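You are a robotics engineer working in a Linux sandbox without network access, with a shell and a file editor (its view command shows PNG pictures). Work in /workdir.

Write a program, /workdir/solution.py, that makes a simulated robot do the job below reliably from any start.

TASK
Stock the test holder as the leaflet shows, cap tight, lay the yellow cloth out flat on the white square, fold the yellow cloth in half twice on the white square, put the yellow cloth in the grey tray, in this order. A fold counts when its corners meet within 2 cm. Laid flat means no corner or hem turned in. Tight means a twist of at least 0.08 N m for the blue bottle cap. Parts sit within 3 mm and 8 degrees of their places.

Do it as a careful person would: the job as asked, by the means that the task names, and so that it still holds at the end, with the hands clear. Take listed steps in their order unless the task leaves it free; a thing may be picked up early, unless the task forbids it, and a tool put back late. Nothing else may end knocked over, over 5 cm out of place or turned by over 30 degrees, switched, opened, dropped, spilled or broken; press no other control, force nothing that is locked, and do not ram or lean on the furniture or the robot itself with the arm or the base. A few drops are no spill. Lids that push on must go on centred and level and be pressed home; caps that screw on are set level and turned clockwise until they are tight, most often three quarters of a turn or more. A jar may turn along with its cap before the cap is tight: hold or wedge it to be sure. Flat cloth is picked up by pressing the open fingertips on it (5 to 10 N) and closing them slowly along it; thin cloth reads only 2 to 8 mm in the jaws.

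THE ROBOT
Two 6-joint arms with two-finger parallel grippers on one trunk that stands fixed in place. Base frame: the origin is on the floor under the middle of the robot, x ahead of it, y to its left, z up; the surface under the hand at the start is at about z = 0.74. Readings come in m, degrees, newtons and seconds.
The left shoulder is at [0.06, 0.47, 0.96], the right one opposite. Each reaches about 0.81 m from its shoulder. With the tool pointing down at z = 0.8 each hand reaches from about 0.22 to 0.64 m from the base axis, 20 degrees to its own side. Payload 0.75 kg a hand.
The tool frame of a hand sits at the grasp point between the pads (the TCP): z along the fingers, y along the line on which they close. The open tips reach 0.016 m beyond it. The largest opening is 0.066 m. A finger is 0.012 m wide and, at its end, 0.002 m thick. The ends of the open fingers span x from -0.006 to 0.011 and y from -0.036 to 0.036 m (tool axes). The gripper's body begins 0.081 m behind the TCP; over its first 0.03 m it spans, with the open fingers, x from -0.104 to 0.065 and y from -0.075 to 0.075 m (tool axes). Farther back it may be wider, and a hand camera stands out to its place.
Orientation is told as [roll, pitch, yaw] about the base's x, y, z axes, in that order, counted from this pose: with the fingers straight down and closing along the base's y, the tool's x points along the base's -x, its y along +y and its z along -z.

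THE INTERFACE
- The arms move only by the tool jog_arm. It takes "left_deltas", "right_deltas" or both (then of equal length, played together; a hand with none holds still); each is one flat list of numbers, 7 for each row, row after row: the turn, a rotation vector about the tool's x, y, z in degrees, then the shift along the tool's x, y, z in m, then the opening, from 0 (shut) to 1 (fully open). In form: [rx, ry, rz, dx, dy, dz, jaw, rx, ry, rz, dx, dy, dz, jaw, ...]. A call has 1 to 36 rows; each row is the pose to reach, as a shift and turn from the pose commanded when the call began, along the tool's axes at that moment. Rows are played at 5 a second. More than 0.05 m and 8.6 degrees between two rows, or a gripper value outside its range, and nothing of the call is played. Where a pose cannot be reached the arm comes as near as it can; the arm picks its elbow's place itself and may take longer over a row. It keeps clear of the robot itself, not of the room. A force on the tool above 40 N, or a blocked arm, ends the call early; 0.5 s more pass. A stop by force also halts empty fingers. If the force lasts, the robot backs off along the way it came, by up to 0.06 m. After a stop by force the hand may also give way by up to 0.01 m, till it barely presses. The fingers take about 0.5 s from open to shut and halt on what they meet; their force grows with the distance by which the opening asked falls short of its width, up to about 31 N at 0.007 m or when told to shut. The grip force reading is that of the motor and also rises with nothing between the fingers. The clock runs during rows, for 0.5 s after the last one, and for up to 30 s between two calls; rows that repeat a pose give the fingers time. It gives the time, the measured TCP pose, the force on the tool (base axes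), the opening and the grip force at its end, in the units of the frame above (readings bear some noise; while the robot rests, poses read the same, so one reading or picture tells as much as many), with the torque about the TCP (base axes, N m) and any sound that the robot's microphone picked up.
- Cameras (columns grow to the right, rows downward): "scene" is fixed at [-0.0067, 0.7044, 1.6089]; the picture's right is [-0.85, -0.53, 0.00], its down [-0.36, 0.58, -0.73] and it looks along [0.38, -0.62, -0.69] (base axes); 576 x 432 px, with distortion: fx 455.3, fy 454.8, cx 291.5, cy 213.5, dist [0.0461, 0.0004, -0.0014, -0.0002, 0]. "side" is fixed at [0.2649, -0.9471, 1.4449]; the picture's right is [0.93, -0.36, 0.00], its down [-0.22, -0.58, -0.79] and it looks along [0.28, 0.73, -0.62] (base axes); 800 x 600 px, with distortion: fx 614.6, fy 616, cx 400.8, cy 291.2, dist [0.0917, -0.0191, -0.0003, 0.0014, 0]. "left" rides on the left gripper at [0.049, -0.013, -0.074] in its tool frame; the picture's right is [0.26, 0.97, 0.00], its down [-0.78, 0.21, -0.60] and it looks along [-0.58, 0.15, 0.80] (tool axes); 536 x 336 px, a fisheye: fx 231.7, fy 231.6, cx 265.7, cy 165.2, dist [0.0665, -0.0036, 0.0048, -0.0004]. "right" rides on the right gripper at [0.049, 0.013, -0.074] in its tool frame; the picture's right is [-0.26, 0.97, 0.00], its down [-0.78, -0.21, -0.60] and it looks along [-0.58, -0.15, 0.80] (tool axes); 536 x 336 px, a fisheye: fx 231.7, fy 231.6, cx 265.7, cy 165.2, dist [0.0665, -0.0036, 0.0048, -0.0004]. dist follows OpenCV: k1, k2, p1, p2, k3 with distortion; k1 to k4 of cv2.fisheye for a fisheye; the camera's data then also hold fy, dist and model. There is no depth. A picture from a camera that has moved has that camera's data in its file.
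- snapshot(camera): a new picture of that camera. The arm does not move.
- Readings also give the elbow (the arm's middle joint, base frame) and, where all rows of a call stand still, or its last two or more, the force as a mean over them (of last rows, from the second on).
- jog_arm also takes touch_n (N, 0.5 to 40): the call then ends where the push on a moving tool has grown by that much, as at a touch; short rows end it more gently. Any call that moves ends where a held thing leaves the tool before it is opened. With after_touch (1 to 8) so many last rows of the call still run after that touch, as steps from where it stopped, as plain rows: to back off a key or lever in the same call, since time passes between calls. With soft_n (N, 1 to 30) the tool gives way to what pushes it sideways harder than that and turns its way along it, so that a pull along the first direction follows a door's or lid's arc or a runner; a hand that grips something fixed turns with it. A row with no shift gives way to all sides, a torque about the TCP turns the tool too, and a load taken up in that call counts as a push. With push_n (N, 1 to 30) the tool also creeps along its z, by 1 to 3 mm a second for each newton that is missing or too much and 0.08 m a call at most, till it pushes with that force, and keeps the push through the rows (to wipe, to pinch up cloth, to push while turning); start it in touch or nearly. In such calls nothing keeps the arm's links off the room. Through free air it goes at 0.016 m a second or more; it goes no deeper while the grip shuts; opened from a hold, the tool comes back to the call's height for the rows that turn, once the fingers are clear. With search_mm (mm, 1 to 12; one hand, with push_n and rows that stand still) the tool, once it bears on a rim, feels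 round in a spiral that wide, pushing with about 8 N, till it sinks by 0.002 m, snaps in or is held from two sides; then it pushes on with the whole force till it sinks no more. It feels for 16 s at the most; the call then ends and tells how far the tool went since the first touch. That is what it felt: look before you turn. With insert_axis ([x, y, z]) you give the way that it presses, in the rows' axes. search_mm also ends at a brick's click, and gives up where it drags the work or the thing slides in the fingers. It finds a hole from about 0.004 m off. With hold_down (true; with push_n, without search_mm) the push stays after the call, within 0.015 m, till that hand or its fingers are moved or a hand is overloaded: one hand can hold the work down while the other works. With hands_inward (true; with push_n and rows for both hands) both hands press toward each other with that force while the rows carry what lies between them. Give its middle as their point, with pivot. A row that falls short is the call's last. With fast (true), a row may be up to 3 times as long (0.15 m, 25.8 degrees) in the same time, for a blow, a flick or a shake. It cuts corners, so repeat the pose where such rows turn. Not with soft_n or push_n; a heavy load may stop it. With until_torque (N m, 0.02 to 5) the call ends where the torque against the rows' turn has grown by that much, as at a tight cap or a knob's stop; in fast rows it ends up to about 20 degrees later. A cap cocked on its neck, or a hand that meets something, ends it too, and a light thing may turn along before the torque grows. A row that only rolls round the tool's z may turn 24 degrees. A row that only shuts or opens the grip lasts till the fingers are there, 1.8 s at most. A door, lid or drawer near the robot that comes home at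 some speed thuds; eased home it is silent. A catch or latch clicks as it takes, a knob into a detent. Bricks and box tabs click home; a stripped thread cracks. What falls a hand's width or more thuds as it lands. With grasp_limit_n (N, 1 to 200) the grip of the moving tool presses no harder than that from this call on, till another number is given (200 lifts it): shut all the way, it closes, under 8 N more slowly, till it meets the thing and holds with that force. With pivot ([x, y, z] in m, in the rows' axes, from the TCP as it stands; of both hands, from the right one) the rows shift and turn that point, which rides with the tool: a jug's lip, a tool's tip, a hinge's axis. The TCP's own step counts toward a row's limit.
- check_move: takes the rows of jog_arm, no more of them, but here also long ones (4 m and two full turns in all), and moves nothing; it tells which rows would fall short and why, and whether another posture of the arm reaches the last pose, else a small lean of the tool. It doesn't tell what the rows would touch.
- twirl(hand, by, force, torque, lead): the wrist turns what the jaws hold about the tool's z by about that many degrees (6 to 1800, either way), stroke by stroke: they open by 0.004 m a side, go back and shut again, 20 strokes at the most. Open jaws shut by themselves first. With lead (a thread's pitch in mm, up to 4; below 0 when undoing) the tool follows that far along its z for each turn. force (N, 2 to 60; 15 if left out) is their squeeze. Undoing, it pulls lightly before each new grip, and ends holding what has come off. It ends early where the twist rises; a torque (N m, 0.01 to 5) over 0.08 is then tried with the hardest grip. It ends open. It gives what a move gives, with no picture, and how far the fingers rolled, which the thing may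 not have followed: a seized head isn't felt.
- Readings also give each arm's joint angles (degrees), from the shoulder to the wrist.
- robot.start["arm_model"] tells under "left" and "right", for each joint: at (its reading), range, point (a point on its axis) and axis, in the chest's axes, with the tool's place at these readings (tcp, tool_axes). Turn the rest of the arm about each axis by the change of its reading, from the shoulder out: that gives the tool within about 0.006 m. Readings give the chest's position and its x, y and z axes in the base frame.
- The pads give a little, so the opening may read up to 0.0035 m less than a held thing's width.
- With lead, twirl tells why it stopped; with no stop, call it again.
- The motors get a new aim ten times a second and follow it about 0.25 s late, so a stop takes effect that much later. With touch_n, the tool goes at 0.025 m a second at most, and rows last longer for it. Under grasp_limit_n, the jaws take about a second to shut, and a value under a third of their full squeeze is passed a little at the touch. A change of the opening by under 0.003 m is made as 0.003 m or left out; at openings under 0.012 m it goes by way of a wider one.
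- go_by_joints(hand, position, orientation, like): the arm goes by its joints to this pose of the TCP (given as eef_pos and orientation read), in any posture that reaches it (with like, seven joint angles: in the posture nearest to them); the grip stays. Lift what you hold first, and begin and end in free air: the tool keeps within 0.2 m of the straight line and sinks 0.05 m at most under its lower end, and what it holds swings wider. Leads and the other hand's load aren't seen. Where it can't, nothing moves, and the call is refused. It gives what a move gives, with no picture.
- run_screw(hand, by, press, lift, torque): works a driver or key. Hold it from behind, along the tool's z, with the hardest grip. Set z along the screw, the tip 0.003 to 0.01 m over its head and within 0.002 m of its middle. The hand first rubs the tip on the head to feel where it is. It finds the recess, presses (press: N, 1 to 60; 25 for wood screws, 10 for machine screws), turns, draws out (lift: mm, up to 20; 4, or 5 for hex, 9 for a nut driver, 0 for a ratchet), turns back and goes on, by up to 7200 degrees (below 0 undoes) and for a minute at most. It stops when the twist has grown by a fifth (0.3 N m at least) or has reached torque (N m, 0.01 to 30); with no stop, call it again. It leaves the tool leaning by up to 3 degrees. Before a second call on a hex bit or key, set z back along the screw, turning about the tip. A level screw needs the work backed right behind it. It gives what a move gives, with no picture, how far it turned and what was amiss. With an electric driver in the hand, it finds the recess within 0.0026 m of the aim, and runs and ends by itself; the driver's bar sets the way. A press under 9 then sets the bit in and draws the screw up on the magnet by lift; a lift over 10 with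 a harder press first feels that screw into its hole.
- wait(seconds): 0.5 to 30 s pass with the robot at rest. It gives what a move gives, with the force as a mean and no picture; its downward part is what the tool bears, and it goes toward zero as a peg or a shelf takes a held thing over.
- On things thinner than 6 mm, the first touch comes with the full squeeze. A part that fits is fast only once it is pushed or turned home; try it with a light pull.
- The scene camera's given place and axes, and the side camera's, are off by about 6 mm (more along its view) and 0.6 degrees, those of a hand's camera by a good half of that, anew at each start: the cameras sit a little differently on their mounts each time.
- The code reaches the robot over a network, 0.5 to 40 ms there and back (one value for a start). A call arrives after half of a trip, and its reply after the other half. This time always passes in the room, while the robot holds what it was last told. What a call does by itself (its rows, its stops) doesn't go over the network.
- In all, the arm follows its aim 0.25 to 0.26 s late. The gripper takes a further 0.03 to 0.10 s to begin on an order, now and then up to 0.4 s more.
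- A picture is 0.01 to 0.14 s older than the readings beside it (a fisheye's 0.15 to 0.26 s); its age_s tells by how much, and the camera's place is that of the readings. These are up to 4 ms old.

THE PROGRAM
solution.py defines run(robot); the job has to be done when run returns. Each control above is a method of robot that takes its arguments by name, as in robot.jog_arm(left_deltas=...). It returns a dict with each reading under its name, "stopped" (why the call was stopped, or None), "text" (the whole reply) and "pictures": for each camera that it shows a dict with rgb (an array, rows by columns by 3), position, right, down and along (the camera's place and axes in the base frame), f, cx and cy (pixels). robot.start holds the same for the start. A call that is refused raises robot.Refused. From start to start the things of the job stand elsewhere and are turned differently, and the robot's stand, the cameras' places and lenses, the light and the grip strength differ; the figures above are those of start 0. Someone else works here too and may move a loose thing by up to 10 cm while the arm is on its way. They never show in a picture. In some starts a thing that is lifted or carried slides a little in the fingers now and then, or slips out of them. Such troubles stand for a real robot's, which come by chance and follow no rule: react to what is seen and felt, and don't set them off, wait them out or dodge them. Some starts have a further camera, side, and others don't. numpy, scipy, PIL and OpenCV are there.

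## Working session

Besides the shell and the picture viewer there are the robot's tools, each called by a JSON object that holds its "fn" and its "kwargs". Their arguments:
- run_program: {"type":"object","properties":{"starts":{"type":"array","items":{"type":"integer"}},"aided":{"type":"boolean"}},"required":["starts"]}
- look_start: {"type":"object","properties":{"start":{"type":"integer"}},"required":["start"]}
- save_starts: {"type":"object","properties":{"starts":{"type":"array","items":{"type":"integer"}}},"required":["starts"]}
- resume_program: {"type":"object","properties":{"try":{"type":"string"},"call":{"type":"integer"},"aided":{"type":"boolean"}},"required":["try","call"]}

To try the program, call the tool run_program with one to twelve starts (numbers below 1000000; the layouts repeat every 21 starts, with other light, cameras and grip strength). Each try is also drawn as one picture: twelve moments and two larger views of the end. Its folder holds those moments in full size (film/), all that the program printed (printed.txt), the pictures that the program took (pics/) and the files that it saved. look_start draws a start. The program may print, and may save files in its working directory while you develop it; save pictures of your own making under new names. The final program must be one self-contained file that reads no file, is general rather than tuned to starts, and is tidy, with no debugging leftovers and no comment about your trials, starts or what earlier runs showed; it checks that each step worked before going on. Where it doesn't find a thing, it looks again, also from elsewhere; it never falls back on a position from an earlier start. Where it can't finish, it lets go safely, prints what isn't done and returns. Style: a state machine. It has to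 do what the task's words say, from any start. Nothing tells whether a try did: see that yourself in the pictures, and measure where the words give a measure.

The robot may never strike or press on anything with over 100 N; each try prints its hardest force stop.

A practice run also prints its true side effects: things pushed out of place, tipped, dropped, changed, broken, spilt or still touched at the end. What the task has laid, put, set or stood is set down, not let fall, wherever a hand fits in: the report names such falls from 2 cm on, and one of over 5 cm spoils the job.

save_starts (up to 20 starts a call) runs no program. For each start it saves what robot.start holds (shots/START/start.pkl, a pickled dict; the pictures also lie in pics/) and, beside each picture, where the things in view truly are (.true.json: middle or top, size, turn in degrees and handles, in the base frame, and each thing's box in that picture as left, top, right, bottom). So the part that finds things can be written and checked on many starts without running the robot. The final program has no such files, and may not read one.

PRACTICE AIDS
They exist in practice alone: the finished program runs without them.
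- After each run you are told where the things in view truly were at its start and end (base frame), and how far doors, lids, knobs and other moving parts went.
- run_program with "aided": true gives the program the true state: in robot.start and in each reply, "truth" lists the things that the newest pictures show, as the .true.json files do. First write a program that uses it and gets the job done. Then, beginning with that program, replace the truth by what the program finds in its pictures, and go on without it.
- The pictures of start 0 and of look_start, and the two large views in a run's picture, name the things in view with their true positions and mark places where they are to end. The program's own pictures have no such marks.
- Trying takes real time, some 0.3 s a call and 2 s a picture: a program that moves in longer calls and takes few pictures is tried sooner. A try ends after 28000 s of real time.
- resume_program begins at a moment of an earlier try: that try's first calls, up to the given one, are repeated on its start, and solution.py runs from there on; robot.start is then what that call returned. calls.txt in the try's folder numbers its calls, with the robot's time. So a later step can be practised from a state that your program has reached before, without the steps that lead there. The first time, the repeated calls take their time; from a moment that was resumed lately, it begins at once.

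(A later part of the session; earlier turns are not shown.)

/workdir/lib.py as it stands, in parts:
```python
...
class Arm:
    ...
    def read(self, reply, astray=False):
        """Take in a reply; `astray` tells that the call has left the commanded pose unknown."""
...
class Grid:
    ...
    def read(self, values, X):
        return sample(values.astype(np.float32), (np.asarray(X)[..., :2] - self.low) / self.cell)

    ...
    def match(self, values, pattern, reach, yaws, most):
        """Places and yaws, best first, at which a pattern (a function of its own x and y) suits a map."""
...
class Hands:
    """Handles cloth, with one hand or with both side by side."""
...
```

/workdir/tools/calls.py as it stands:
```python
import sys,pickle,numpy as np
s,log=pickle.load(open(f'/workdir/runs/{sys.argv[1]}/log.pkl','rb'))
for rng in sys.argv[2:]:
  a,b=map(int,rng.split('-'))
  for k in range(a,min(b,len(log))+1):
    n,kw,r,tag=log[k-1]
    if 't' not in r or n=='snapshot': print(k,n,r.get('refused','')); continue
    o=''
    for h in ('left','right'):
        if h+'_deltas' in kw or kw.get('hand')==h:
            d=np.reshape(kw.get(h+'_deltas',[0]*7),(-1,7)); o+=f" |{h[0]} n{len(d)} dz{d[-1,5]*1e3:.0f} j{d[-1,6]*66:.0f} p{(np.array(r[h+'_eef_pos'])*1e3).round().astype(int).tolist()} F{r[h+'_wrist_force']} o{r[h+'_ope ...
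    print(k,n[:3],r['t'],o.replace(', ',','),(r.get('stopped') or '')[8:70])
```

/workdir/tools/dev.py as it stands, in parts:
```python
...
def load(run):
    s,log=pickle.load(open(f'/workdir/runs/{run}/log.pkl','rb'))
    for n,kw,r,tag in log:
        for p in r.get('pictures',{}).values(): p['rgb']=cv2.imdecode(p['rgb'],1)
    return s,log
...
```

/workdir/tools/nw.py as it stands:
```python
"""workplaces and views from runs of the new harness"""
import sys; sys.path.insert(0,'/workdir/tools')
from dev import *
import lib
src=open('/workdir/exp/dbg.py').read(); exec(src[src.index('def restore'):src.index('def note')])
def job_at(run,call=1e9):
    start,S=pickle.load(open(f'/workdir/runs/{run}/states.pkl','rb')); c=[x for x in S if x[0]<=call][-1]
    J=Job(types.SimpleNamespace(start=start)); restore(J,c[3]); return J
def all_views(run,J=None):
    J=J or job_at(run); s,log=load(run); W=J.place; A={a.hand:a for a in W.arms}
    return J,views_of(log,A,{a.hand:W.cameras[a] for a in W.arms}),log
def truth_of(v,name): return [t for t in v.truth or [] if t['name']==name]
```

```bash
cd /workdir; cat src/f_room.py
```

```text
# ---------------------------------------------------------------- the workplace

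class Workplace:
    """What is known of the bench, and the means to look at it and to get about over it."""

    BENCH_GUESS = 0.74
    # Places to look from: x, y, z, heading, lean and roll of the hand.
    SURVEY = {
        "right": [(0.42, -0.50, 1.02, 0, 0, 0), (0.54, -0.44, 0.93, 5, 0, 50), (0.60, -0.42, 0.98, 5, 10, -40),
                  (0.42, -0.30, 0.95, -20, 25, 0), (0.56, -0.26, 0.94, 25, 0, -70), (0.40, -0.33, 0.96, 65, 25, -20),
                  (0.34, -0.22, 1.03, 40, 0, -20), (0.56, -0.18, 1.0, 30, 10, 10), (0.54, -0.10, 0.95, 35, 15, 120),
                  (0.45, -0.02, 0.94, 50, 15, -50)],
        "left": [(0.40, 0.38, 1.03, -15, 0, 0), (0.52, 0.30, 0.94, -20, 0, -60), (0.58, 0.22, 1.0, -25, 10, 30),
                 (0.40, 0.24, 0.95, 10, 25, 0), (0.36, 0.16, 1.03, -45, 0, 20), (0.42, 0.26, 0.95, -75, 25, 20),
                 (0.53, 0.10, 0.96, -35, 15, -120), (0.46, 0.03, 0.94, -48, 15, 45), (0.52, 0.08, 1.0, -40, 15, 0)],
    }

    def __init__(self, robot):
        self.robot, self.estimate = robot, Estimate()
        self.arms = [Arm(robot, hand) for hand in HANDS]
        self.cameras = {arm: Camera(arm, robot.start["pictures"][arm.hand], self.estimate) for arm in self.arms}
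        self.bench, self.calibrated = self.BENCH_GUESS, False
        self.holder = self.tray = self.square = None
        self.goals, self.seated, self.loose = [], [], []
        self.clutter, self.heap, self.bare = np.zeros((3,) + BENCH_GRID.shape)

    def look(self, arm):
        arm.pause()
        return View(self.cameras[arm], self.robot.snapshot(camera=arm.hand)["pictures"][arm.hand])

    def bodies(self, without=None):
        known = self.loose + self.seated + (self.holder.tubes if self.holder else [])
        return [body for body in known if body is not without]

    def room_at(self, X, without=None, cloth=True):
        """How far points lie from everything but the bench top itself."""
        heights = BENCH_GRID.read(np.maximum(self.clutter, self.heap * cloth), X)
        room = np.where(heights > 0.002, X[..., 2] - self.bench - heights, 0.1)
        low, high = X.reshape(-1, 3).min(0) - 0.08, X.reshape(-1, 3).max(0) + 0.08
        near = [body for body in self.bodies(without) if np.all((low < body.middle) & (body.middle < high))]
        for thing in near + [fixture for fixture in (self.holder, self.tray) if fixture]:
            room = np.minimum(room, thing.distance(X))
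        return room

    def clearance(self, poses, opening, without=None, held=None, cloth=True):
        """The least room that a hand, with what it holds, has in each of some poses."""
        points, margins = hand_points(opening)
        if held:
            points, margins = np.vstack([points, held.skin]), np.r_[margins, np.full(len(held.skin), 0.004)]
        X = points @ np.array([R.T for _, R in poses]) + np.array([p for p, _ in poses])[:, None]
        over_bench = np.where(margins > 0, X[..., 2] - self.bench + 0.004, 0.1)
        return (np.minimum(self.room_at(X, without, cloth), over_bench) - margins).min(1)

    def travel(self, arm, pose, held=None, opening=None, least_rise=0.0):
        """Take a hand to a pose, going over whatever is in the way."""
        here, goal = arm.pose, arm.joints_for(*pose, margin=0.0)
        if goal is None:
            raise Failed(f"the {arm.hand} hand cannot reach {np.round(pose[0], 3)}")
        wide = max(arm.opening, opening or 0.0)
        for level in min(here[0][2], pose[0][2]) + np.arange(0.0, 0.3, 0.02):
            up = self.raised(arm, here, max(level - here[0][2], least_rise))
            down = self.raised(arm, pose, level - pose[0][2])[::-1]
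            first, last = ([arm.q] + up)[-1], (down + [goal])[0]
            across = [first + (last - first) * s for s in np.linspace(0, 1, 4 + int(np.abs(last - first).max() / 0.08))]
            room = self.clearance([arm.chain.pose(q + arm.offsets) for q in across], wide, held=held)
            ends = np.minimum(np.arange(len(room)), np.arange(len(room))[::-1])
            if np.all(room > np.minimum(0.005 * (1 + ends), 0.02)):
                break
        else:
            raise Failed(f"the {arm.hand} hand finds no clear way")
        other = self.other(arm)
        if min(arm.gap_to(other, q, other.q) for q in up + across + down + [goal]) < 0.008:
            raise Blocked(f"the {other.hand} arm is in the way of the other")
        if arm.astray or not held:
            if up:
                play({arm: arm.commands_for(up)})
            up = []
            if not held and self.swing_is_safe(first, last, arm):
                if opening is not None and abs(opening - arm.opening) > 0.002:
                    arm.grip(opening)
                arm.swing(last)
                first = last
            elif arm.astray:
                arm.swing(arm.q)
        count = arm.rows_needed([arm.chain.pose(last)], 0.035, arm.chain.pose(first))[0]
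        count = max(count, int(np.abs(last - first).max() / 0.13))
        path = up + [first + (last - first) * s for s in np.arange(1, count + 1) / count] + down[1:] + [goal]
        if np.abs(np.array(path) - arm.q).max() > 0.02 or opening is not None and abs(opening - arm.opening) > 0.002:
            if not play({arm: arm.commands_for(path)}, opening):
                raise Failed(f"the {arm.hand} arm was stopped on its way: {arm.reply['stopped']}")

    def swing_is_safe(self, first, last, arm):
        return min(arm.chain.pose(q)[0][2] for q in (first, last)) > self.bench + 0.18

    @staticmethod
    def raised(arm, pose, rise):
        """Motor angles that lift a pose, drawing it in where the reach runs out."""
        path, (p, R) = [], pose
        for _ in range(int(np.ceil(rise / 0.02 - 0.1))):
            p = p + UP * 0.02
            for inward in np.arange(0.0, 0.03, 0.004):
                q = arm.joints_for(p - toward(arm.heading_to(p)) * inward, R, margin=0.0)
                if q is not None:
                    p = p - toward(arm.heading_to(p)) * inward
                    path.append(q)
                    break
        return path

    def park(self, arm):
        side = np.sign(arm.chain.shoulder[1])
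        pose = np.array([0.36, 0.52 * side, self.bench + 0.26]), tool_axes(10 * side)
        if norm(arm.pose[0] - pose[0]) > 0.1:
            self.travel(arm, pose, opening=arm.MAX_OPENING)

    def park_both(self):
        try:
            self.park(self.arms[0])
        except Blocked:
            self.park(self.arms[1])
        for arm in self.arms:
            self.park(arm)

    def free(self, arm):
        """Set down what a hand holds where it is, and raise the hand."""
        if arm.astray:
            arm.swing(arm.q)
        if arm.jaw < 0.05 and arm.opening > 0.001:
            with contextlib.suppress(Failed):
                arm.shift(UP * min(self.bench + 0.025 - arm.pose[0][2], 0.0), step=0.01, touch_n=10)
            arm.grip(max(arm.opening + 0.012, 0.03), rows=3)
        path = self.raised(arm, arm.pose, min(self.bench + 0.16 - arm.pose[0][2], 0.06))
        if path:
            play({arm: arm.commands_for(path)})

    def other(self, arm):
        return self.arms[1 - self.arms.index(arm)]

    def look_from(self, arm, poses):
        self.park(self.other(arm))
        views = []
        for pose in poses:
            self.travel(arm, pose, opening=arm.MAX_OPENING)
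            views.append(self.look(arm))
        return views

    def look_round(self, shift):
        """Views from all the places to look from, each shifted a little where the arm can do that."""
        views = []
        for arm in self.arms:
            poses = [(np.array(stand[:3]), tool_axes(*stand[3:])) for stand in self.SURVEY[arm.hand]]
            views += self.look_from(arm, [(p if arm.joints_for(p + shift, R) is None else p + shift, R) for p, R in poses])
        return views

    def look_at(self, point):
        """Views of a point from three sides, by the nearer hand."""
        arm = min(self.arms, key=lambda arm: arm.distance_to(point))
        out, poses = arm.heading_to(point), []
        for aside in (0.1, 0.0, -0.1):
            way = at_height(point - arm.chain.shoulder, 0.0) - toward(out) * 0.04 + toward(out + 90) * aside
            p = at_height(arm.chain.shoulder + unit(way) * np.clip(norm(way), 0.3, 0.48), self.bench + 0.22)
            poses.append((p, tool_axes(out - 300 * aside, 14)))
        return self.look_from(arm, poses)

    def calibrate(self, views):
        before = self.estimate.x, self.estimate.cov
        if np.median(calibrate(self.estimate, views)) < 15:
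            self.estimate.x, self.estimate.cov = before
            raise Failed("the pictures have too little in common to calibrate the arms")
        for arm in self.arms:
            arm.offsets = self.estimate[arm.hand + " joints"]
        for view in views:
            del view.depth
        self.calibrated = True

    def find_fixtures(self, views):
        whiteness = BENCH_GRID.vote(views, self.bench + 0.012, "white")[0]
        self.holder = self.holder or Holder.find(views, whiteness, self.bench)
        self.square = self.square or Square.find(views, BENCH_GRID.vote(views, self.bench, "white")[0], self.bench)
        self.tray = Tray.find(views, whiteness, self.bench) or self.tray
        if not (self.holder and self.square and self.tray):
            raise Failed("the holder, the square or the tray is not to be seen")
        self.bench = (self.holder.origin[2] + self.square.origin[2]) / 2
        self.goals = self.goals or self.holder.stock()

    def find_tray(self):
        """Make sure of the tray's place."""
        views = self.look_at(self.tray.origin)
        tray = Tray.find(views, BENCH_GRID.vote(views, self.bench + 0.012, "white")[0], self.bench)
        if tray is None:
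            self.find_fixtures(self.look_round(0.0))
        else:
            note("tray", (tray.origin - self.tray.origin) * 1e3)
            self.tray = tray

    def sits(self, views, goal):
        """Whether some views show a part in its place."""
        near = nearest_views(views, goal.at(goal.shape.length), 5) or views
        others = self.holder.tubes + [body for body in self.seated if body is not goal]
        seen, met = fit_body(near, goal, goal.middle, shifts(*np.diag([0.002, 0.002, 0.002])), others)
        colour = colour_fit(near, [seen], hiders=others)[0]
        note("sits", goal.shape.name, round(met, 2), round(colour, 2), (seen.foot - goal.foot) * 1e3)
        shows = colour > (0.2 if goal.shape is CELL else 0.42) and met + colour > 0.8
        return shows and norm((seen.foot - goal.foot)[:2]) < 0.004 and seen.foot[2] < goal.foot[2] + 0.007

    def map_bench(self, views):
        """Note what stands where, apart from the parts and the fixtures. Gives the cells in which parts may be."""
        grid, floor = BENCH_GRID, at_height(BENCH_GRID.xy, self.bench)
        heights = skyline(views, self.bench)
        yellow, blue, black = grid.vote(views, self.bench + 0.012, "yellow", "blue", "black")
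        cloth = ndimage.binary_opening(yellow > 0.6, np.ones((5, 5)))
        blue, black = (large_patches(share > 0.4, 0.003) for share in (blue, black))
        in_tray = np.abs(self.tray.own(floor)[..., :2]).max(-1) < Tray.HALF + 0.004
        modelled = ndimage.binary_dilation((self.holder.distance(floor) < 0.004) | in_tray | cloth, iterations=6)
        large = ndimage.binary_opening(heights > 0.01, np.ones((15, 15)))
        large = ndimage.binary_dilation(large & ~modelled, iterations=2)
        self.clutter = ndimage.maximum_filter(heights * large * ~modelled, 3)
        self.heap = heights * ndimage.binary_dilation(cloth, iterations=1)
        self.bare = ndimage.binary_closing(grid.vote(views, self.bench, "bench")[0] > 0.5, np.ones((7, 7)))

        front = np.median(grid.xy[0, self.bare.argmax(1), 0])
        self.clutter[grid.xy[..., 0] < front + 0.03] = 0.0

        # Blue cloth beside the square hides its own flanks; it is a low heap that rises from its edge.
        beyond = np.abs(self.square.own(floor)[..., :2]).max(-1) - Square.HALF
        heap = ndimage.binary_propagation(blue & (beyond < 0.08), mask=blue)
        around = ndimage.distance_transform_edt(~heap) * grid.cell < 0.1 * heap.any()
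        self.clutter[around] = np.minimum(self.clutter, np.clip(1.5 * (beyond - 0.01), 0, 0.06))[around]
        return ~large & ~ndimage.binary_dilation(blue | black, iterations=3)

    def take_stock(self, views):
        """Find the parts: those in their places, those on the bench, and any that have strayed."""
        free = self.map_bench(views)
        self.seated = [goal for goal in self.goals if self.sits(views, goal)]
        wanted = [goal.shape for goal in self.goals if goal not in self.seated]
        off_holder = self.holder.distance(at_height(BENCH_GRID.xy, self.bench)) > 0.004
        found = [pose for shape in dict.fromkeys(wanted) for pose in find_resting(views, self.bench, free & off_holder, shape)]
        sure = distinct(found, wanted, 0.55)
        for shape in dict.fromkeys(wanted):
            if sum(part.shape is shape for part in sure) < wanted.count(shape):
                found += find_strayed(views, self.bench, free, shape, self.seated + sure, self.holder.tubes)
        self.loose = distinct(found, wanted, 0.33)
```

```bash
cd /workdir; cat > /tmp/hz.py <<'E'
import sys; sys.path.insert(0,'/workdir/tools')
from nw import *
for run in sys.argv[1:]:
    J=job_at(run); W=J.place; s,log=pickle.load(open(f'/workdir/runs/{run}/log.pkl','rb')); out={a.hand:[] for a in W.arms}
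    for k,(n,kw,r,tag) in enumerate(log):
        if n=='jog_arm' and tag in('spread','fold'):
            for a in W.arms:
                d=kw.get(a.hand+'_deltas')
                if d and len(d)>=70 and d[-1]==0 and d[6]>0.5 and np.abs(np.reshape(d,(-1,7))[:,:6]).max()<1e-4:
                    a.read(r); p,R=a.pose; t=p+R@Hands.TIP; z=t[2]-abs(R[2,0])*Hands.TIP_WIDTH/2-W.bench
                    out[a.hand].append(f"{z*1e3:.0f}")
    print(run[9:],round(W.bench,4),' | '.join(h[0]+' '+' '.join(v) for h,v in out.items()))
E
python3 /tmp/hz.py $(cd runs; ls -d 048_start* 046_start* | grep -v "start29\|start51")
```

```text
22 0.7387 l 2 2 2 | r 2 2 2 2
23 0.7401 l 2 2 1 1 | r 2 1 1 1 0 0
34 0.7414 l 1 1 1 1 -0 1 0 1 | r -0 -1 -1 -1 -1 -1 -2
38 0.7401 l 0 0 -1 -1 4 1 0 -1 0 | r 1 2 1 0 0 1 2
39 0.7391 l 3 3 2 2 1 1 | r 2 3 1 1 1
41 0.741 l 2 2 0 1 3 3 1 | r 3 3 3 3 4 4
42 0.7432 l 1 1 -0 0 -0 1 | r 4 0 -0 -0 -0 -0 0
59 0.7397 l 1 2 0 1 -1 2 -0 0 | r 2 1 1 1 2 1 1
62 0.7403 l 1 2 1 2 2 1 1 | r 2 2 2 2 3 2
89 0.7386 l 4 3 3 2 5 4 3 4 | r 2 2 1 2 2 1 1 2
22 0.7377 l 3 4 3 2 2 3 2 3 | r 2 3 2 2 2 3
26 0.7384 l 5 3 5 3 3 5 4 3 5 3 2 | r 2 2 1 1 1 2 1 2 1 1
38 0.7381 l 2 1 1 2 1 2 1 2 1 -0 | r 3 4 3 3 4 4 3 3 3
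41 0.7403 l 1 0 -0 0 50 82 | r 3 3 3 4 111 120
47 0.7383 l 5 3 5 3 2 3 2 4 3 3 | r 2 2 2 1 1 1 1
59 0.7383 l 3 2 1 -0 2 3 1 1 | r 2 2 2 7 4 2 2
62 0.7401 l 2 2 2 1 0 1 1 1 1 2 1 | r 2 4 2 2 3 3 3 2 3 3
68 0.7378 l 4 4 2 5 2 4 4 3 2 3 5 | r 2 1 2 1 2 1 1 2 2 1
80 0.7406 l -7 -4 -7 -7 -4 -5 -5 -5 -6 -6 -6 -2 | r -0 -0 -0 2 -0 -0 -0 -0
83 0.7386 l 3 3 3 3 3 2 2 2 2 1 1 2 | r 2 4 3 3 3 3 3 4 2 5
89 0.7369 l 5 3 4 3 5 2 3 5 3 3 | r 2 2 1 2 1 1 2 1 1
```

```bash
cd /workdir; python3 tools/calls.py 048_start41 200-224 | cut -c1-220; python3 - <<'E'
import pickle
s,log=pickle.load(open('/workdir/runs/048_start41/log.pkl','rb'))
for k in (203,204,205): print(k+1,log[k][2]['text'][:900])
E
python3 tools/calls.py 048_start83 378-386 | cut -c1-220
```

```text
200 snapshot 
201 jog 349.5  |l n14 dz254 j46 p[495,100,818] F[-7.7,7.9,1.5] o47.0 g0 
202 jog 352.3  |r n15 dz316 j46 p[308,48,883] F[-4.6,-10.6,-0.9] o51.0 g0 
203 jog 353.6  |l n12 dz59 j46 p[495,99,818] F[-6.4,6.7,1.4] o47.0 g0 |r n12 dz54 j46 p[309,48,883] F[-5.0,-10.1,-0.7] o46.1 g0 
204 jog 354.3  |l n1 dz11 j46 p[494,100,811] F[1.1,-1.0,2.9] o47.0 g0 |r n1 dz15 j46 p[309,44,871] F[0.5,1.2,3.3] o46.1 g0 
205 jog 357.6  |l n12 dz0 j0 p[493,101,808] F[-2.2,2.3,2.5] o0.0 g26 |r n12 dz0 j0 p[307,42,867] F[-1.2,-1.8,2.2] o0.0 g26 
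206 jog 358.5  |l n25 dz-20 j0 p[490,104,810] F[2.0,-2.3,-3.9] o0.0 g26 |r n25 dz-24 j0 p[314,36,872] F[-2.8,-5.5,-2.4] o0.0 g26 
207 jog 359.3  |l n1 dz-18 j0 p[490,104,826] F[0.2,0.5,-3.8] o0.0 g26 
208 jog 360.4  |l n1 dz0 j58 p[490,104,830] F[-1.5,1.0,-2.3] o57.8 g0 
209 jog 361.8  |l n5 dz22 j58 p[493,96,844] F[1.3,-0.2,1.9] o57.8 g0 
210 jog 362.5  |l n1 dz14 j58 p[493,96,844] F[1.1,0.9,2.2] o57.8 g0 
211 jog 366.4  |l n15 dz0 j0 p[491,97,840] F[0.4,-0.2,0.0] o0.0 g26 
212 jog 369.9  |l n15 dz-20 j0 p[496,91,864] F[1.5,0.1,2.2] o0.0 g26 
213 jog 370.7  |r n5 dz-17 j0 p[325,31,883] F[-1.3,-2.6,-2.9] o0.0 g26 
214 jog 372.2  |r n1 dz0 j58 p[325,31,884] F[-0.4,-1.3,-0.4] o57.9 g0 
215 jog 373.0  |r n12 dz26 j58 p[332,27,888] F[-2.7,-4.6,-2.1] o57.9 g0 
216 jog 373.7  |r n1 dz15 j58 p[332,21,877] F[3.9,7.6,0.7] o57.9 g0 
217 jog 377.3  |r n15 dz0 j0 p[331,19,876] F[3.0,6.6,-0.7] o0.0 g26 
218 jog 378.1  |r n29 dz-24 j0 p[343,16,893] F[-6.2,-9.1,-0.6] o0.0 g26 
219 jog 379.0  |l n36 dz7 j0 p[494,93,873] F[-4.0,4.2,-1.7] o0.0 g26 |r n36 dz3 j0 p[343,16,894] F[-4.7,-7.2,0.7] o0.0 g26 
220 jog 380.4  |l n4 dz12 j0 p[496,90,871] F[4.4,-3.1,1.6] o0.0 g26 |r n4 dz14 j0 p[334,21,878] F[3.0,5.7,0.5] o0.0 g26 
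221 jog 381.9  |l n17 dz0 j14 p[497,89,919] F[-2.0,2.1,-1.9] o1.9 g0 |r n17 dz-0 j14 p[364,10,913] F[-7.7,-12.5,-3.0] o1.9 g0 
222 jog 383.3  |l n36 dz-14 j43 p[504,81,957] F[-11.3,12.2,-4.2] o15.0 g0 |r n36 dz-12 j43 p[383,14,931] F[-8.7,-12.5,-3.0] o15.0 g0 
223 jog 385.2  |l n7 dz14 j49 p[500,79,933] F[-2.9,2.2,-2.7] o47.8 g0 |r n7 dz12 j49 p[373,13,908] F[8.7,13.9,0.9] o48.0 g0 
224 jog 386.3  |l n17 dz-84 j49 p[506,74,970] F[-2.5,2.2,0.2] o47.8 g0 |r n17 dz-80 j49 p[387,18,937] F[-3.6,-4.2,2.0] o48.0 g0 
204 t: 354.3
left_eef_pos: [0.4945, 0.1004, 0.8108]
left_orientation: [1.4, -12.1, -5.2]
left_wrist_force: [1.1, -1.0, 2.9]
left_torque: [0.04, 0.09, -0.02]
left_opening: 0.047
left_gripper_force: 0.0
left_joint angles: [43.4, 47.5, 0.0, 64.5, -9.9, 59.7, 42.7]
left_elbow: [0.2499, 0.2899, 1.119]
right_eef_pos: [0.309, 0.0442, 0.871]
right_orientation: [0.6, -12.7, 34.7]
right_wrist_force: [0.5, 1.2, 3.3]
right_torque: [-0.08, 0.06, 0.07]
right_opening: 0.0461
right_gripper_force: 0.1
right_joint angles: [66.3, 41.4, 0.0, 64.0, -6.8, 63.6, 34.0]
right_elbow: [0.1581, -0.2469, 1.1461]
left joints allow a turn about the tool's z of: [210.0, -130.0]
right joints allow a turn about the tool's z of: [140.0, -210.0]
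chest position: [-0.0002, -0.0001, 0.9599]
chest axes: [[1.0, 0.0, 0.0], [0.0, 1.0, 0.0], [0.0, 0.0, 1.0]]
205 t: 357.6
left_eef_pos: [0.4926, 0.1013, 0.8075]
left_orientation: [1.5, -11.6, -5.1]
left_wrist_force: [-2.2, 2.3, 2.5]
left_mean force: [-0.31, 0.04, 1.7]
left_torque: [-0.02, -0.01, 0.01]
left_opening: 0.0
left_gripper_force: 25.7
left_joint angles: [43.4, 47.8, 0.0, 64.6, -9.6, 59.8, 42.7]
left_elbow: [0.251, 0.2901, 1.1171]
right_eef_pos: [0.3074, 0.0424, 0.867]
right_orientation: [0.4, -11.9, 34.6]
right_wrist_force: [-1.2, -1.8, 2.2]
right_mean force: [-1.03, -2.18, 1.25]
right_torque: [-0.1, 0.0, -0.05]
right_opening: 0.0
right_gripper_force: 25.8
right_joint angles: [66.3, 41.8, 0.0, 64.0, -6.5, 64.0, 34.0]
right_elbow: [0.1581, -0.246, 1.1439]
left joints allow a turn about the tool's z of: [210.0, -130.0]
right joints allow a turn about the tool's z of: [140.0, -210.0]
chest position: [-0.0002, -0.0001, 0.9599]
chest axes: [[1.0, 0.0, 0.0], [0.0, 1.0, 0.0], [0.0, 0.0, 1.0]]
206 t: 358.5
left_eef_pos: [0.4895, 0.1044, 0.8104]
left_orientation: [2.7, -10.3, -5.2]
left_wrist_force: [2.0, -2.3, -3.9]
left_torque: [0.03, 0.0, 0.05]
left_opening: 0.0
left_gripper_force: 25.8
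left_joint angles: [43.4, 47.8, 0.0, 63.9, -9.5, 62.2, 42.4]
left_elbow: [0.251, 0.29, 1.1181]
right_eef_pos: [0.3145, 0.0362, 0.8717]
right_orientation: [-0.1, -10.5, 36.4]
right_wrist_force: [-2.8, -5.5, -2.4]
right_torque: [0.08, -0.06, -0.07]
right_opening: 0.0
right_gripper_force: 25.7
right_joint angles: [65.1, 41.8, 0.0, 62.8, -5.5, 66.4, 30.4]
right_elbow: [0.1629, -0.248, 1.144]
right hand out of reach, approached as far as the arm can: row 1 (row 1: the arm would meet the other arm; short by 0.026 m and 3.0 degrees)
left joints allow a turn about the tool's z of: [210.0, -130.0]
right joints allow a turn about the tool's z of: [140.0, -200.0]
chest position: [-0.0002, -0.0001, 0.9599]
c
378 jog 659.0  |l n1 dz6 j0 p[420,134,1000] F[6.1,-9.9,1.2] o2.2 g23 |r n1 dz10 j0 p[422,-99,984] F[7.3,11.1,2.0] o1.5 g23 
379 jog 664.2  |l n21 dz194 j0 p[328,134,787] F[0.7,-2.3,2.7] o2.2 g23 |r n21 dz197 j0 p[329,-99,780] F[1.0,3.8,1.8] o1.5 g23 
380 jog 665.6  |l n4 dz26 j0 p[340,132,760] F[-3.8,1.5,5.0] o2.2 g23 |r n4 dz24 j0 p[333,-97,760] F[-11.2,-9.2,19.0] o1.5 g23 
381 jog 667.0  |l n3 dz11 j0 p[340,131,758] F[0.2,-0.3,4.6] o2.2 g23 |r n3 dz9 j0 p[334,-97,760] F[-2.1,-1.5,3.5] o1.5 g24 in row 3 (right hand): the force on the tool passed its limit 
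382 go_ 667.7  |l n1 dz0 j0 p[340,131,758] F[-1.1,1.6,1.9] o2.2 g23 
383 jog 668.5  |l n1 dz-0 j0 p[340,131,758] F[1.2,-0.1,0.2] o2.2 g23 
384 jog 679.8  |l n3 dz0 j30 p[340,131,759] F[0.9,-0.6,-0.7] o30.4 g0 
385 jog 681.0  |l n3 dz-66 j30 p[340,133,818] F[-0.1,0.3,-4.8] o30.4 g0 
386 go_ 681.7  |r n1 dz0 j0 p[334,-96,761] F[1.7,2.2,-0.7] o1.5 g23 
```

```bash
cd /workdir; python3 - <<'E'
import pickle,glob,re
for f in sorted(glob.glob('/workdir/runs/04[3-8]_start*/log.pkl')):
    s,log=pickle.load(open(f,'rb')); m=[(k+1,tag,[l for l in r['text'].split('\n') if 'short' in l or 'reach' in l]) for k,(n,kw,r,tag) in enumerate(log) if 'text' in r and ('short' in r['text'] or 'reach' in r['text'])]
    if m: print(f[14:25],len(m),str(m[:2])[:420])
s,log=pickle.load(open('/workdir/runs/048_start41/log.pkl','rb'))
print([k for k in log[202][2] if 'left' not in k]); 
for k in (200,201,202): print(k+1,[l for l in log[k][2]['text'].split('\n') if not re.match(r'(left|right)_|chest|t:',l)])
E
```

```text
048_start38 1 [(134, 'spread', ["right hand out of reach, approached as far as the arm can: row 1 (row 1: the arm would meet the robot's body; short by 0.013 m and 1.0 degrees)"])]
048_start41 12 [(202, 'spread', ['right hand out of reach, approached as far as the arm can: row 11 (row 11: the arm would meet the other arm; short by 0.011 m and 2.0 degrees)']), (203, 'spread', ['left hand out of reach, approached as far as the arm can: row 1 (row 1: the arm would meet the other arm; short by 0.004 m and 0.0 degrees)', 'right hand out of reach, approached as far as the arm can: row 1 (row 1: the arm would meet t
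['stopped', 'text', 't', 'right_eef_pos', 'right_orientation', 'right_wrist_force', 'right_torque', 'right_opening', 'right_gripper_force', 'right_joint angles', 'right_elbow', 'right hand out of reach, approached as far as the arm can', "right joints allow a turn about the tool's z of", 'chest position', 'chest axes', 'pictures']
201 ["left joints allow a turn about the tool's z of: [210.0, -130.0]"]
202 ['right hand out of reach, approached as far as the arm can: row 11 (row 11: the arm would meet the other arm; short by 0.011 m and 2.0 degrees)', "right joints allow a turn about the tool's z of: [140.0, -210.0]"]
203 ['left hand out of reach, approached as far as the arm can: row 1 (row 1: the arm would meet the other arm; short by 0.004 m and 0.0 degrees)', 'right hand out of reach, approached as far as the arm can: row 1 (row 1: the arm would meet the other arm; short by 0.028 m and 5.0 degrees)', "left joints allow a turn about the tool's z of: [0.0, -130.0]", "right joints allow a turn about the tool's z of: [140.0, -210.0]"]
```

```bash
cd /workdir; python3 tools/cz.py 5 0.13 5 048_start38:272 048_start62:419 048_start59:241 048_start47:386 048_start80:300
```

```text
(no output)
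```

View /workdir/view/b.png

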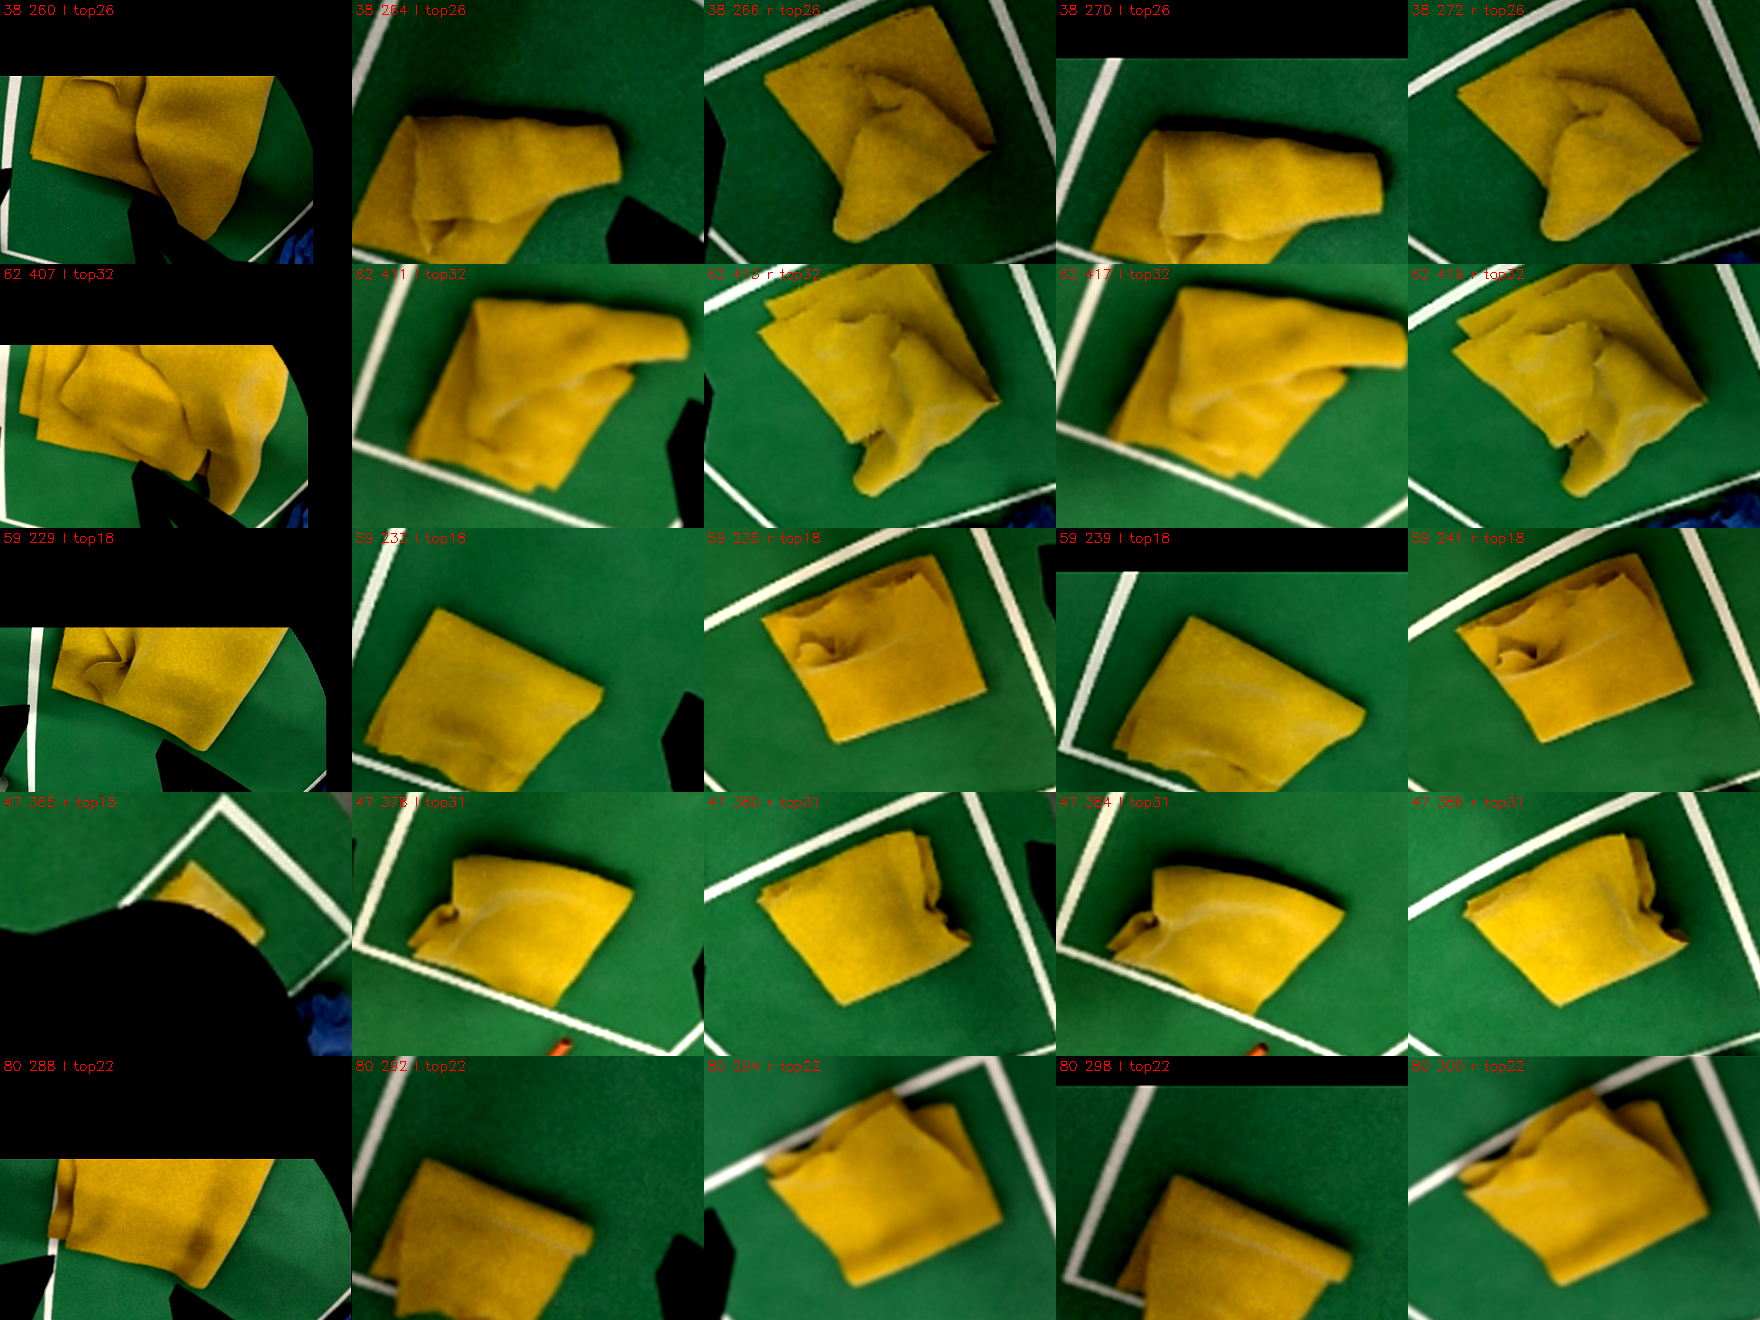

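```bash
cd /workdir; ls runs | sed 's/_start.*//' | uniq -c | tail -32 | tr '\n' ' '; echo; for f in exp/c6.py exp/c7.py exp/c8.py exp/c9.py exp/c10.py; do echo "## $f"; head -c 1500 $f; done; grep -n "second\|again" exp/old_cloth.txt | head
```

```text
      1 016       1 017       1 018       1 019      12 020       4 021       4 022       6 023       1 024       6 025       1 026       6 027       1 028       1 029       1 030       1 031       1 032       1 033       1 034       1 035       1 036       1 037       1 038       1 039       1 040       1 041       1 042       1 043       1 044      12 045      12 046      12 048 
## exp/c6.py
def scrape(H,arm,edge,inward,a,b,tilt,tilt2,push,side,travel,flip=None):
    way=flat(inward); spot=edge+way*(b-a)/2; op=a+b
    flip=edge_pose(H,arm,spot,0.0,inward,tilt,flip)[1]
    def at(s):
        t=tilt+(tilt2-tilt)*s; o=op*(1-s)
        return edge_pose(H,arm,spot+way*(op/2*travel*s),max(o/2*np.sin(np.radians(t)),0.001),inward,t,flip)[0]
    pose=at(0); H.place.park(H.place.other(arm)); H.approach({arm:(pose[0]+UP*0.06,pose[1])},op)
    H.shift({arm:pose},UP*0.005,step=0.015); arm.aim(H.TIP,at_height(spot,0))
    play({arm:[arm.command_to_push(arm.joints_for(*pose),-UP*push)]}); print('      want',spot*1e3,H.tip(arm)*1e3)
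    cmd=lambda s:arm.command_to_push(arm.joints_for(*at(s)),-UP*push+toward(inward)*side)
    while not play({arm:[cmd(s) for s in np.linspace(1-arm.opening/op,1,2+int(arm.opening/0.004))]+[cmd(1)]},0.0):
        print('      stop',arm.reply['stopped'],arm.opening); arm.jaw=arm.opening/arm.MAX_OPENING
    wsnap(H,arm,'shut',False)
    return H.tip(arm)[:2],flip
def flip_fold(rb,H,O):
    arm=H.place.arms[0]; along=O.axis_near(-90); way=flat(along)
    mid=O.midway(O.centre,along+90)+flat(along+90)*P['off']; edge=mid-way*O.reach(mid,along+180); far=mid+way*O.reach(mid,along)
    here,flip=scrape(H,arm,edge,along,*[P[k] for k in 'a b tilt tilt2 push side travel'.split()])
    at=lambda s,h,t=0:edge_pose(H,arm,edge+way*s,h,along,t,flip)[0]
    L=norm(far-edge); s0=(here-edge)@way; r=L/2-s0+P['slack']
    arc=lambda d:at(L/2-r*np.cos(np.radians(d)),max(r## exp/c7.py
def scrape2(H,arm,edge,inward,a,b,d,push,side,travel=1.0,flip=None,stages=1,least=0.009):
    way=flat(inward); spot=edge+way*(b-a)/2; op=a+b
    flip=edge_pose(H,arm,spot,0.0,inward,5,flip)[1]
    def at(s):
        t=np.degrees(np.arcsin(d/max(op*(1-s)+0.002,least)))
        return edge_pose(H,arm,spot+way*(op/2*travel*s),d/2,inward,t,flip)[0]
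    pose=at(0); H.place.park(H.place.other(arm)); H.approach({arm:(pose[0]+UP*0.06,pose[1])},op)
    H.shift({arm:pose},UP*0.004,step=0.015)
    play({arm:[arm.command_to_push(arm.joints_for(*pose),-UP*push)]})
    tilt=lambda:round(np.degrees(np.arcsin(abs(arm.pose[1][2,1]))),2)
    print('      want',spot*1e3,H.tip(arm)*1e3,'tilt',tilt(),np.degrees(np.arcsin(abs(pose[1][2,1]))).round(2),'lean',angle_between(pose[1][:,2],-UP))
    cmd=lambda s:arm.command_to_push(arm.joints_for(*at(s)),-UP*push+toward(inward)*side)
    for k in range(stages):
        end=(k+1)/stages
        while not play({arm:[cmd(s) for s in np.linspace(1-arm.opening/op,end,2+int((arm.opening-op*(1-end))/0.004))[1:]]+[cmd(end)]*(end==1)},op*(1-end)):
            print('      stop',arm.opening); arm.jaw=arm.opening/arm.MAX_OPENING
        print('      tilt',tilt()); wsnap(H,arm,f'close{k}',False)
    return H.tip(arm)[:2],flip
def heights(H,arm,spots):
    for k,xy in enumerate(spots):
        pose=H.pose(arm,H.point(xy),0,True)[1]
        if not k: H.approach({arm:(pose[0]+UP*0.06,pose[1])},0.004)
        H.shift({arm:pose},UP*0.008); play({arm:[arm.command_to_pus## exp/c8.py
def flip_fold(rb,H,O):
    arm=H.place.arms[0]; along=O.axis_near(-90); way=flat(along)
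    mid=O.midway(O.centre,along+90)+flat(along+90)*P['off']; edge=mid-way*O.reach(mid,along+180); far=mid+way*O.reach(mid,along)
    here,flip=scrape2(H,arm,edge,along,*[P[k] for k in 'a b d push side travel'.split()])
    at=lambda s,h,t=0:edge_pose(H,arm,edge+way*s,h,along,t,flip)[0]
    L=norm(far-edge); s0=(here-edge)@way; e=L-P['b']+P['end']; t3=P['tilt3']; print('   s0',s0,'L',L)
    H.lead({arm:[at(s0,0.012,12),at(0.07,0.06,12),at(L/2,0.08,10)]},step=0.015)
    H.lead({arm:[at(e-0.04,0.055,t3),at(e-0.008,0.022,t3),at(e,P['low'],t3)]},step=0.012); wsnap(H,arm,'180')
    H.lead({arm:[at(e+P['drift'],P['low'],t3)]},opening=P['open']); wsnap(H,arm,'open')
    H.lead({arm:[at(e+P['sweep'],P['sweep_h'],t3)]},step=0.008); wsnap(H,arm,'swept')
    H.lead({arm:[at(e+P['sweep'],0.07)]},step=0.02)
    return see(rb,H,(far+mid)/2)
def main(rb):
    W=session(rb); clear_all(W); H=Hands(W); print(P)
    flip_fold(rb,H,cached_outline(rb,H,W.square.origin[:2]-[0.05,0]))
## exp/c9.py
def main(rb):
    W=session(rb); clear_all(W); H=Hands(W); params()
    O=cached_outline(rb,H,W.square.origin[:2]-[0.05,0])
    if 'f' in steps:
        C=Flip.plan(H,O); print(C.cost,C.pinches[0].arm.hand,C.pinches[0].heading); C.run(); O=see(rb,H,O.centre-[0,0.065])
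    if 'p' in steps:
        arm=W.arms[0]; c=O.centre+flat(-90)*(O.reach(O.centre,-90)-0.012)
        pose=H.pose(arm,H.point(c+[0.022,0],0.003),90,True)[1] or H.pose(arm,H.point(c+[0.022,0],0.003),-90,True)[1]
        H.approach({arm:(pose[0]+UP*0.05,pose[1])},0.055); H.shift({arm:pose},UP*0.004,step=0.012); play({arm:[arm.command_to_push(arm.joints_for(*pose),-UP*6)]*3}); wsnap(H,arm,'press')
        H.shift({arm:pose},UP*0.05,step=0.012); wsnap(H,arm,'pressed'); O=see(rb,H,O.centre)
    if 's' in steps:
        C=Stow.plan(H,O); print(C.cost,C.pinches[0].spot,C.pinches[0].heading,C.turn); C.run(); O=see(rb,H,W.tray.origin[:2],0.008); print('tray',W.tray.origin,heading_of(W.tray.axes[:,0]))
## exp/c10.py
def rel(H,arm,pinch,label):
    rb=H.place.robot; rb.tag=label; rb.snapshot(camera=arm.hand); rb.tag=''
    c=np.array(thing(rb,'yellow cloth')['own_corners']); edge=at_height(pinch.spot,0.74)-pinch.inward*pinch.INSIDE
    k=(0,3) if arm.hand=='left' else (1,2); f=lambda X:(np.array([(X-edge)@pinch.inward,X[0]-edge[0],X[2]-0.74])*1e3).round().astype(int).tolist()
    print('   ',label,'tip',f(H.tip(arm)),'open',arm.opening,'bottom',f(c[k[0]]),'top',f(c[k[1]]),'tilt',round(np.degrees(np.arcsin(abs(arm.pose[1][2,1]))),1))
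def trial(H,O,arm,along,d,off=0.05,stages=3,**kw):
    for k,v in kw.items(): setattr(EdgePinch,k,v)
    mid=O.midway(O.centre,0)+flat(0)*off; edge=mid-flat(along)*O.reach(mid,along+180)
    P=min((EdgePinch(H,arm,edge,along,s,d) for s in (90,-90)),key=lambda p:p.cost)
    H.place.park(H.place.other(arm)); H.approach({arm:(P.pose[0]+UP*0.06,P.pose[1])},P.span); H.shift({arm:P.pose},UP*0.004,step=0.015)
    play({arm:[P.push_at(P.span,0.0)]}); rel(H,arm,P,'down')
    for k in range(stages):
        goal=P.span*(1-(k+1)/stages)
        while not play({arm:[P.push_at(o,P.DRAG) for o in np.linspace(arm.opening,goal,2+int(max(arm.opening-goal,0)/0.004))[1:]]},goal): arm.jaw=arm.opening/arm.MAX_OPENING
        rel(H,arm,P,f'close{k}')
    p,R=arm.pose; H.lead({arm:[(p+UP*0.012,R),(p+UP*0.06,R)]},step=0.012); rel(H,arm,P,'up')
    H.lead({arm:[(p+UP*0.006-P.inward*0.01,R)]},step=0.02); arm.grip(0.04); H.lead({arm:[(p+UP*0.08,R)]}); rel(H,arm,P,'free')
def main(rb):
 72:        for first, second in itertools.combinations(self.tips, 2):
73:            span = second.point - first.point
78:                again = sum(norm(tip.point - xy) < 0.05 for tip in (first, second) for xy in held) > 1
79:                pairs.append((min(first.oddness, 2) + min(second.oddness, 2) + abs(length) + beyond / 0.02 + 3 * again, first, second))
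178:        """Pinch the cloth up with each hand; one that comes up empty tries again with a wider span."""
203:        """Open the hands as they glide on over the bench, which spreads the pinched cloth again, and lift them off."""
272:    def __init__(self, hands, outline, first, second, middle):
274:        for left, right in ((first, second), (second, first)):
```

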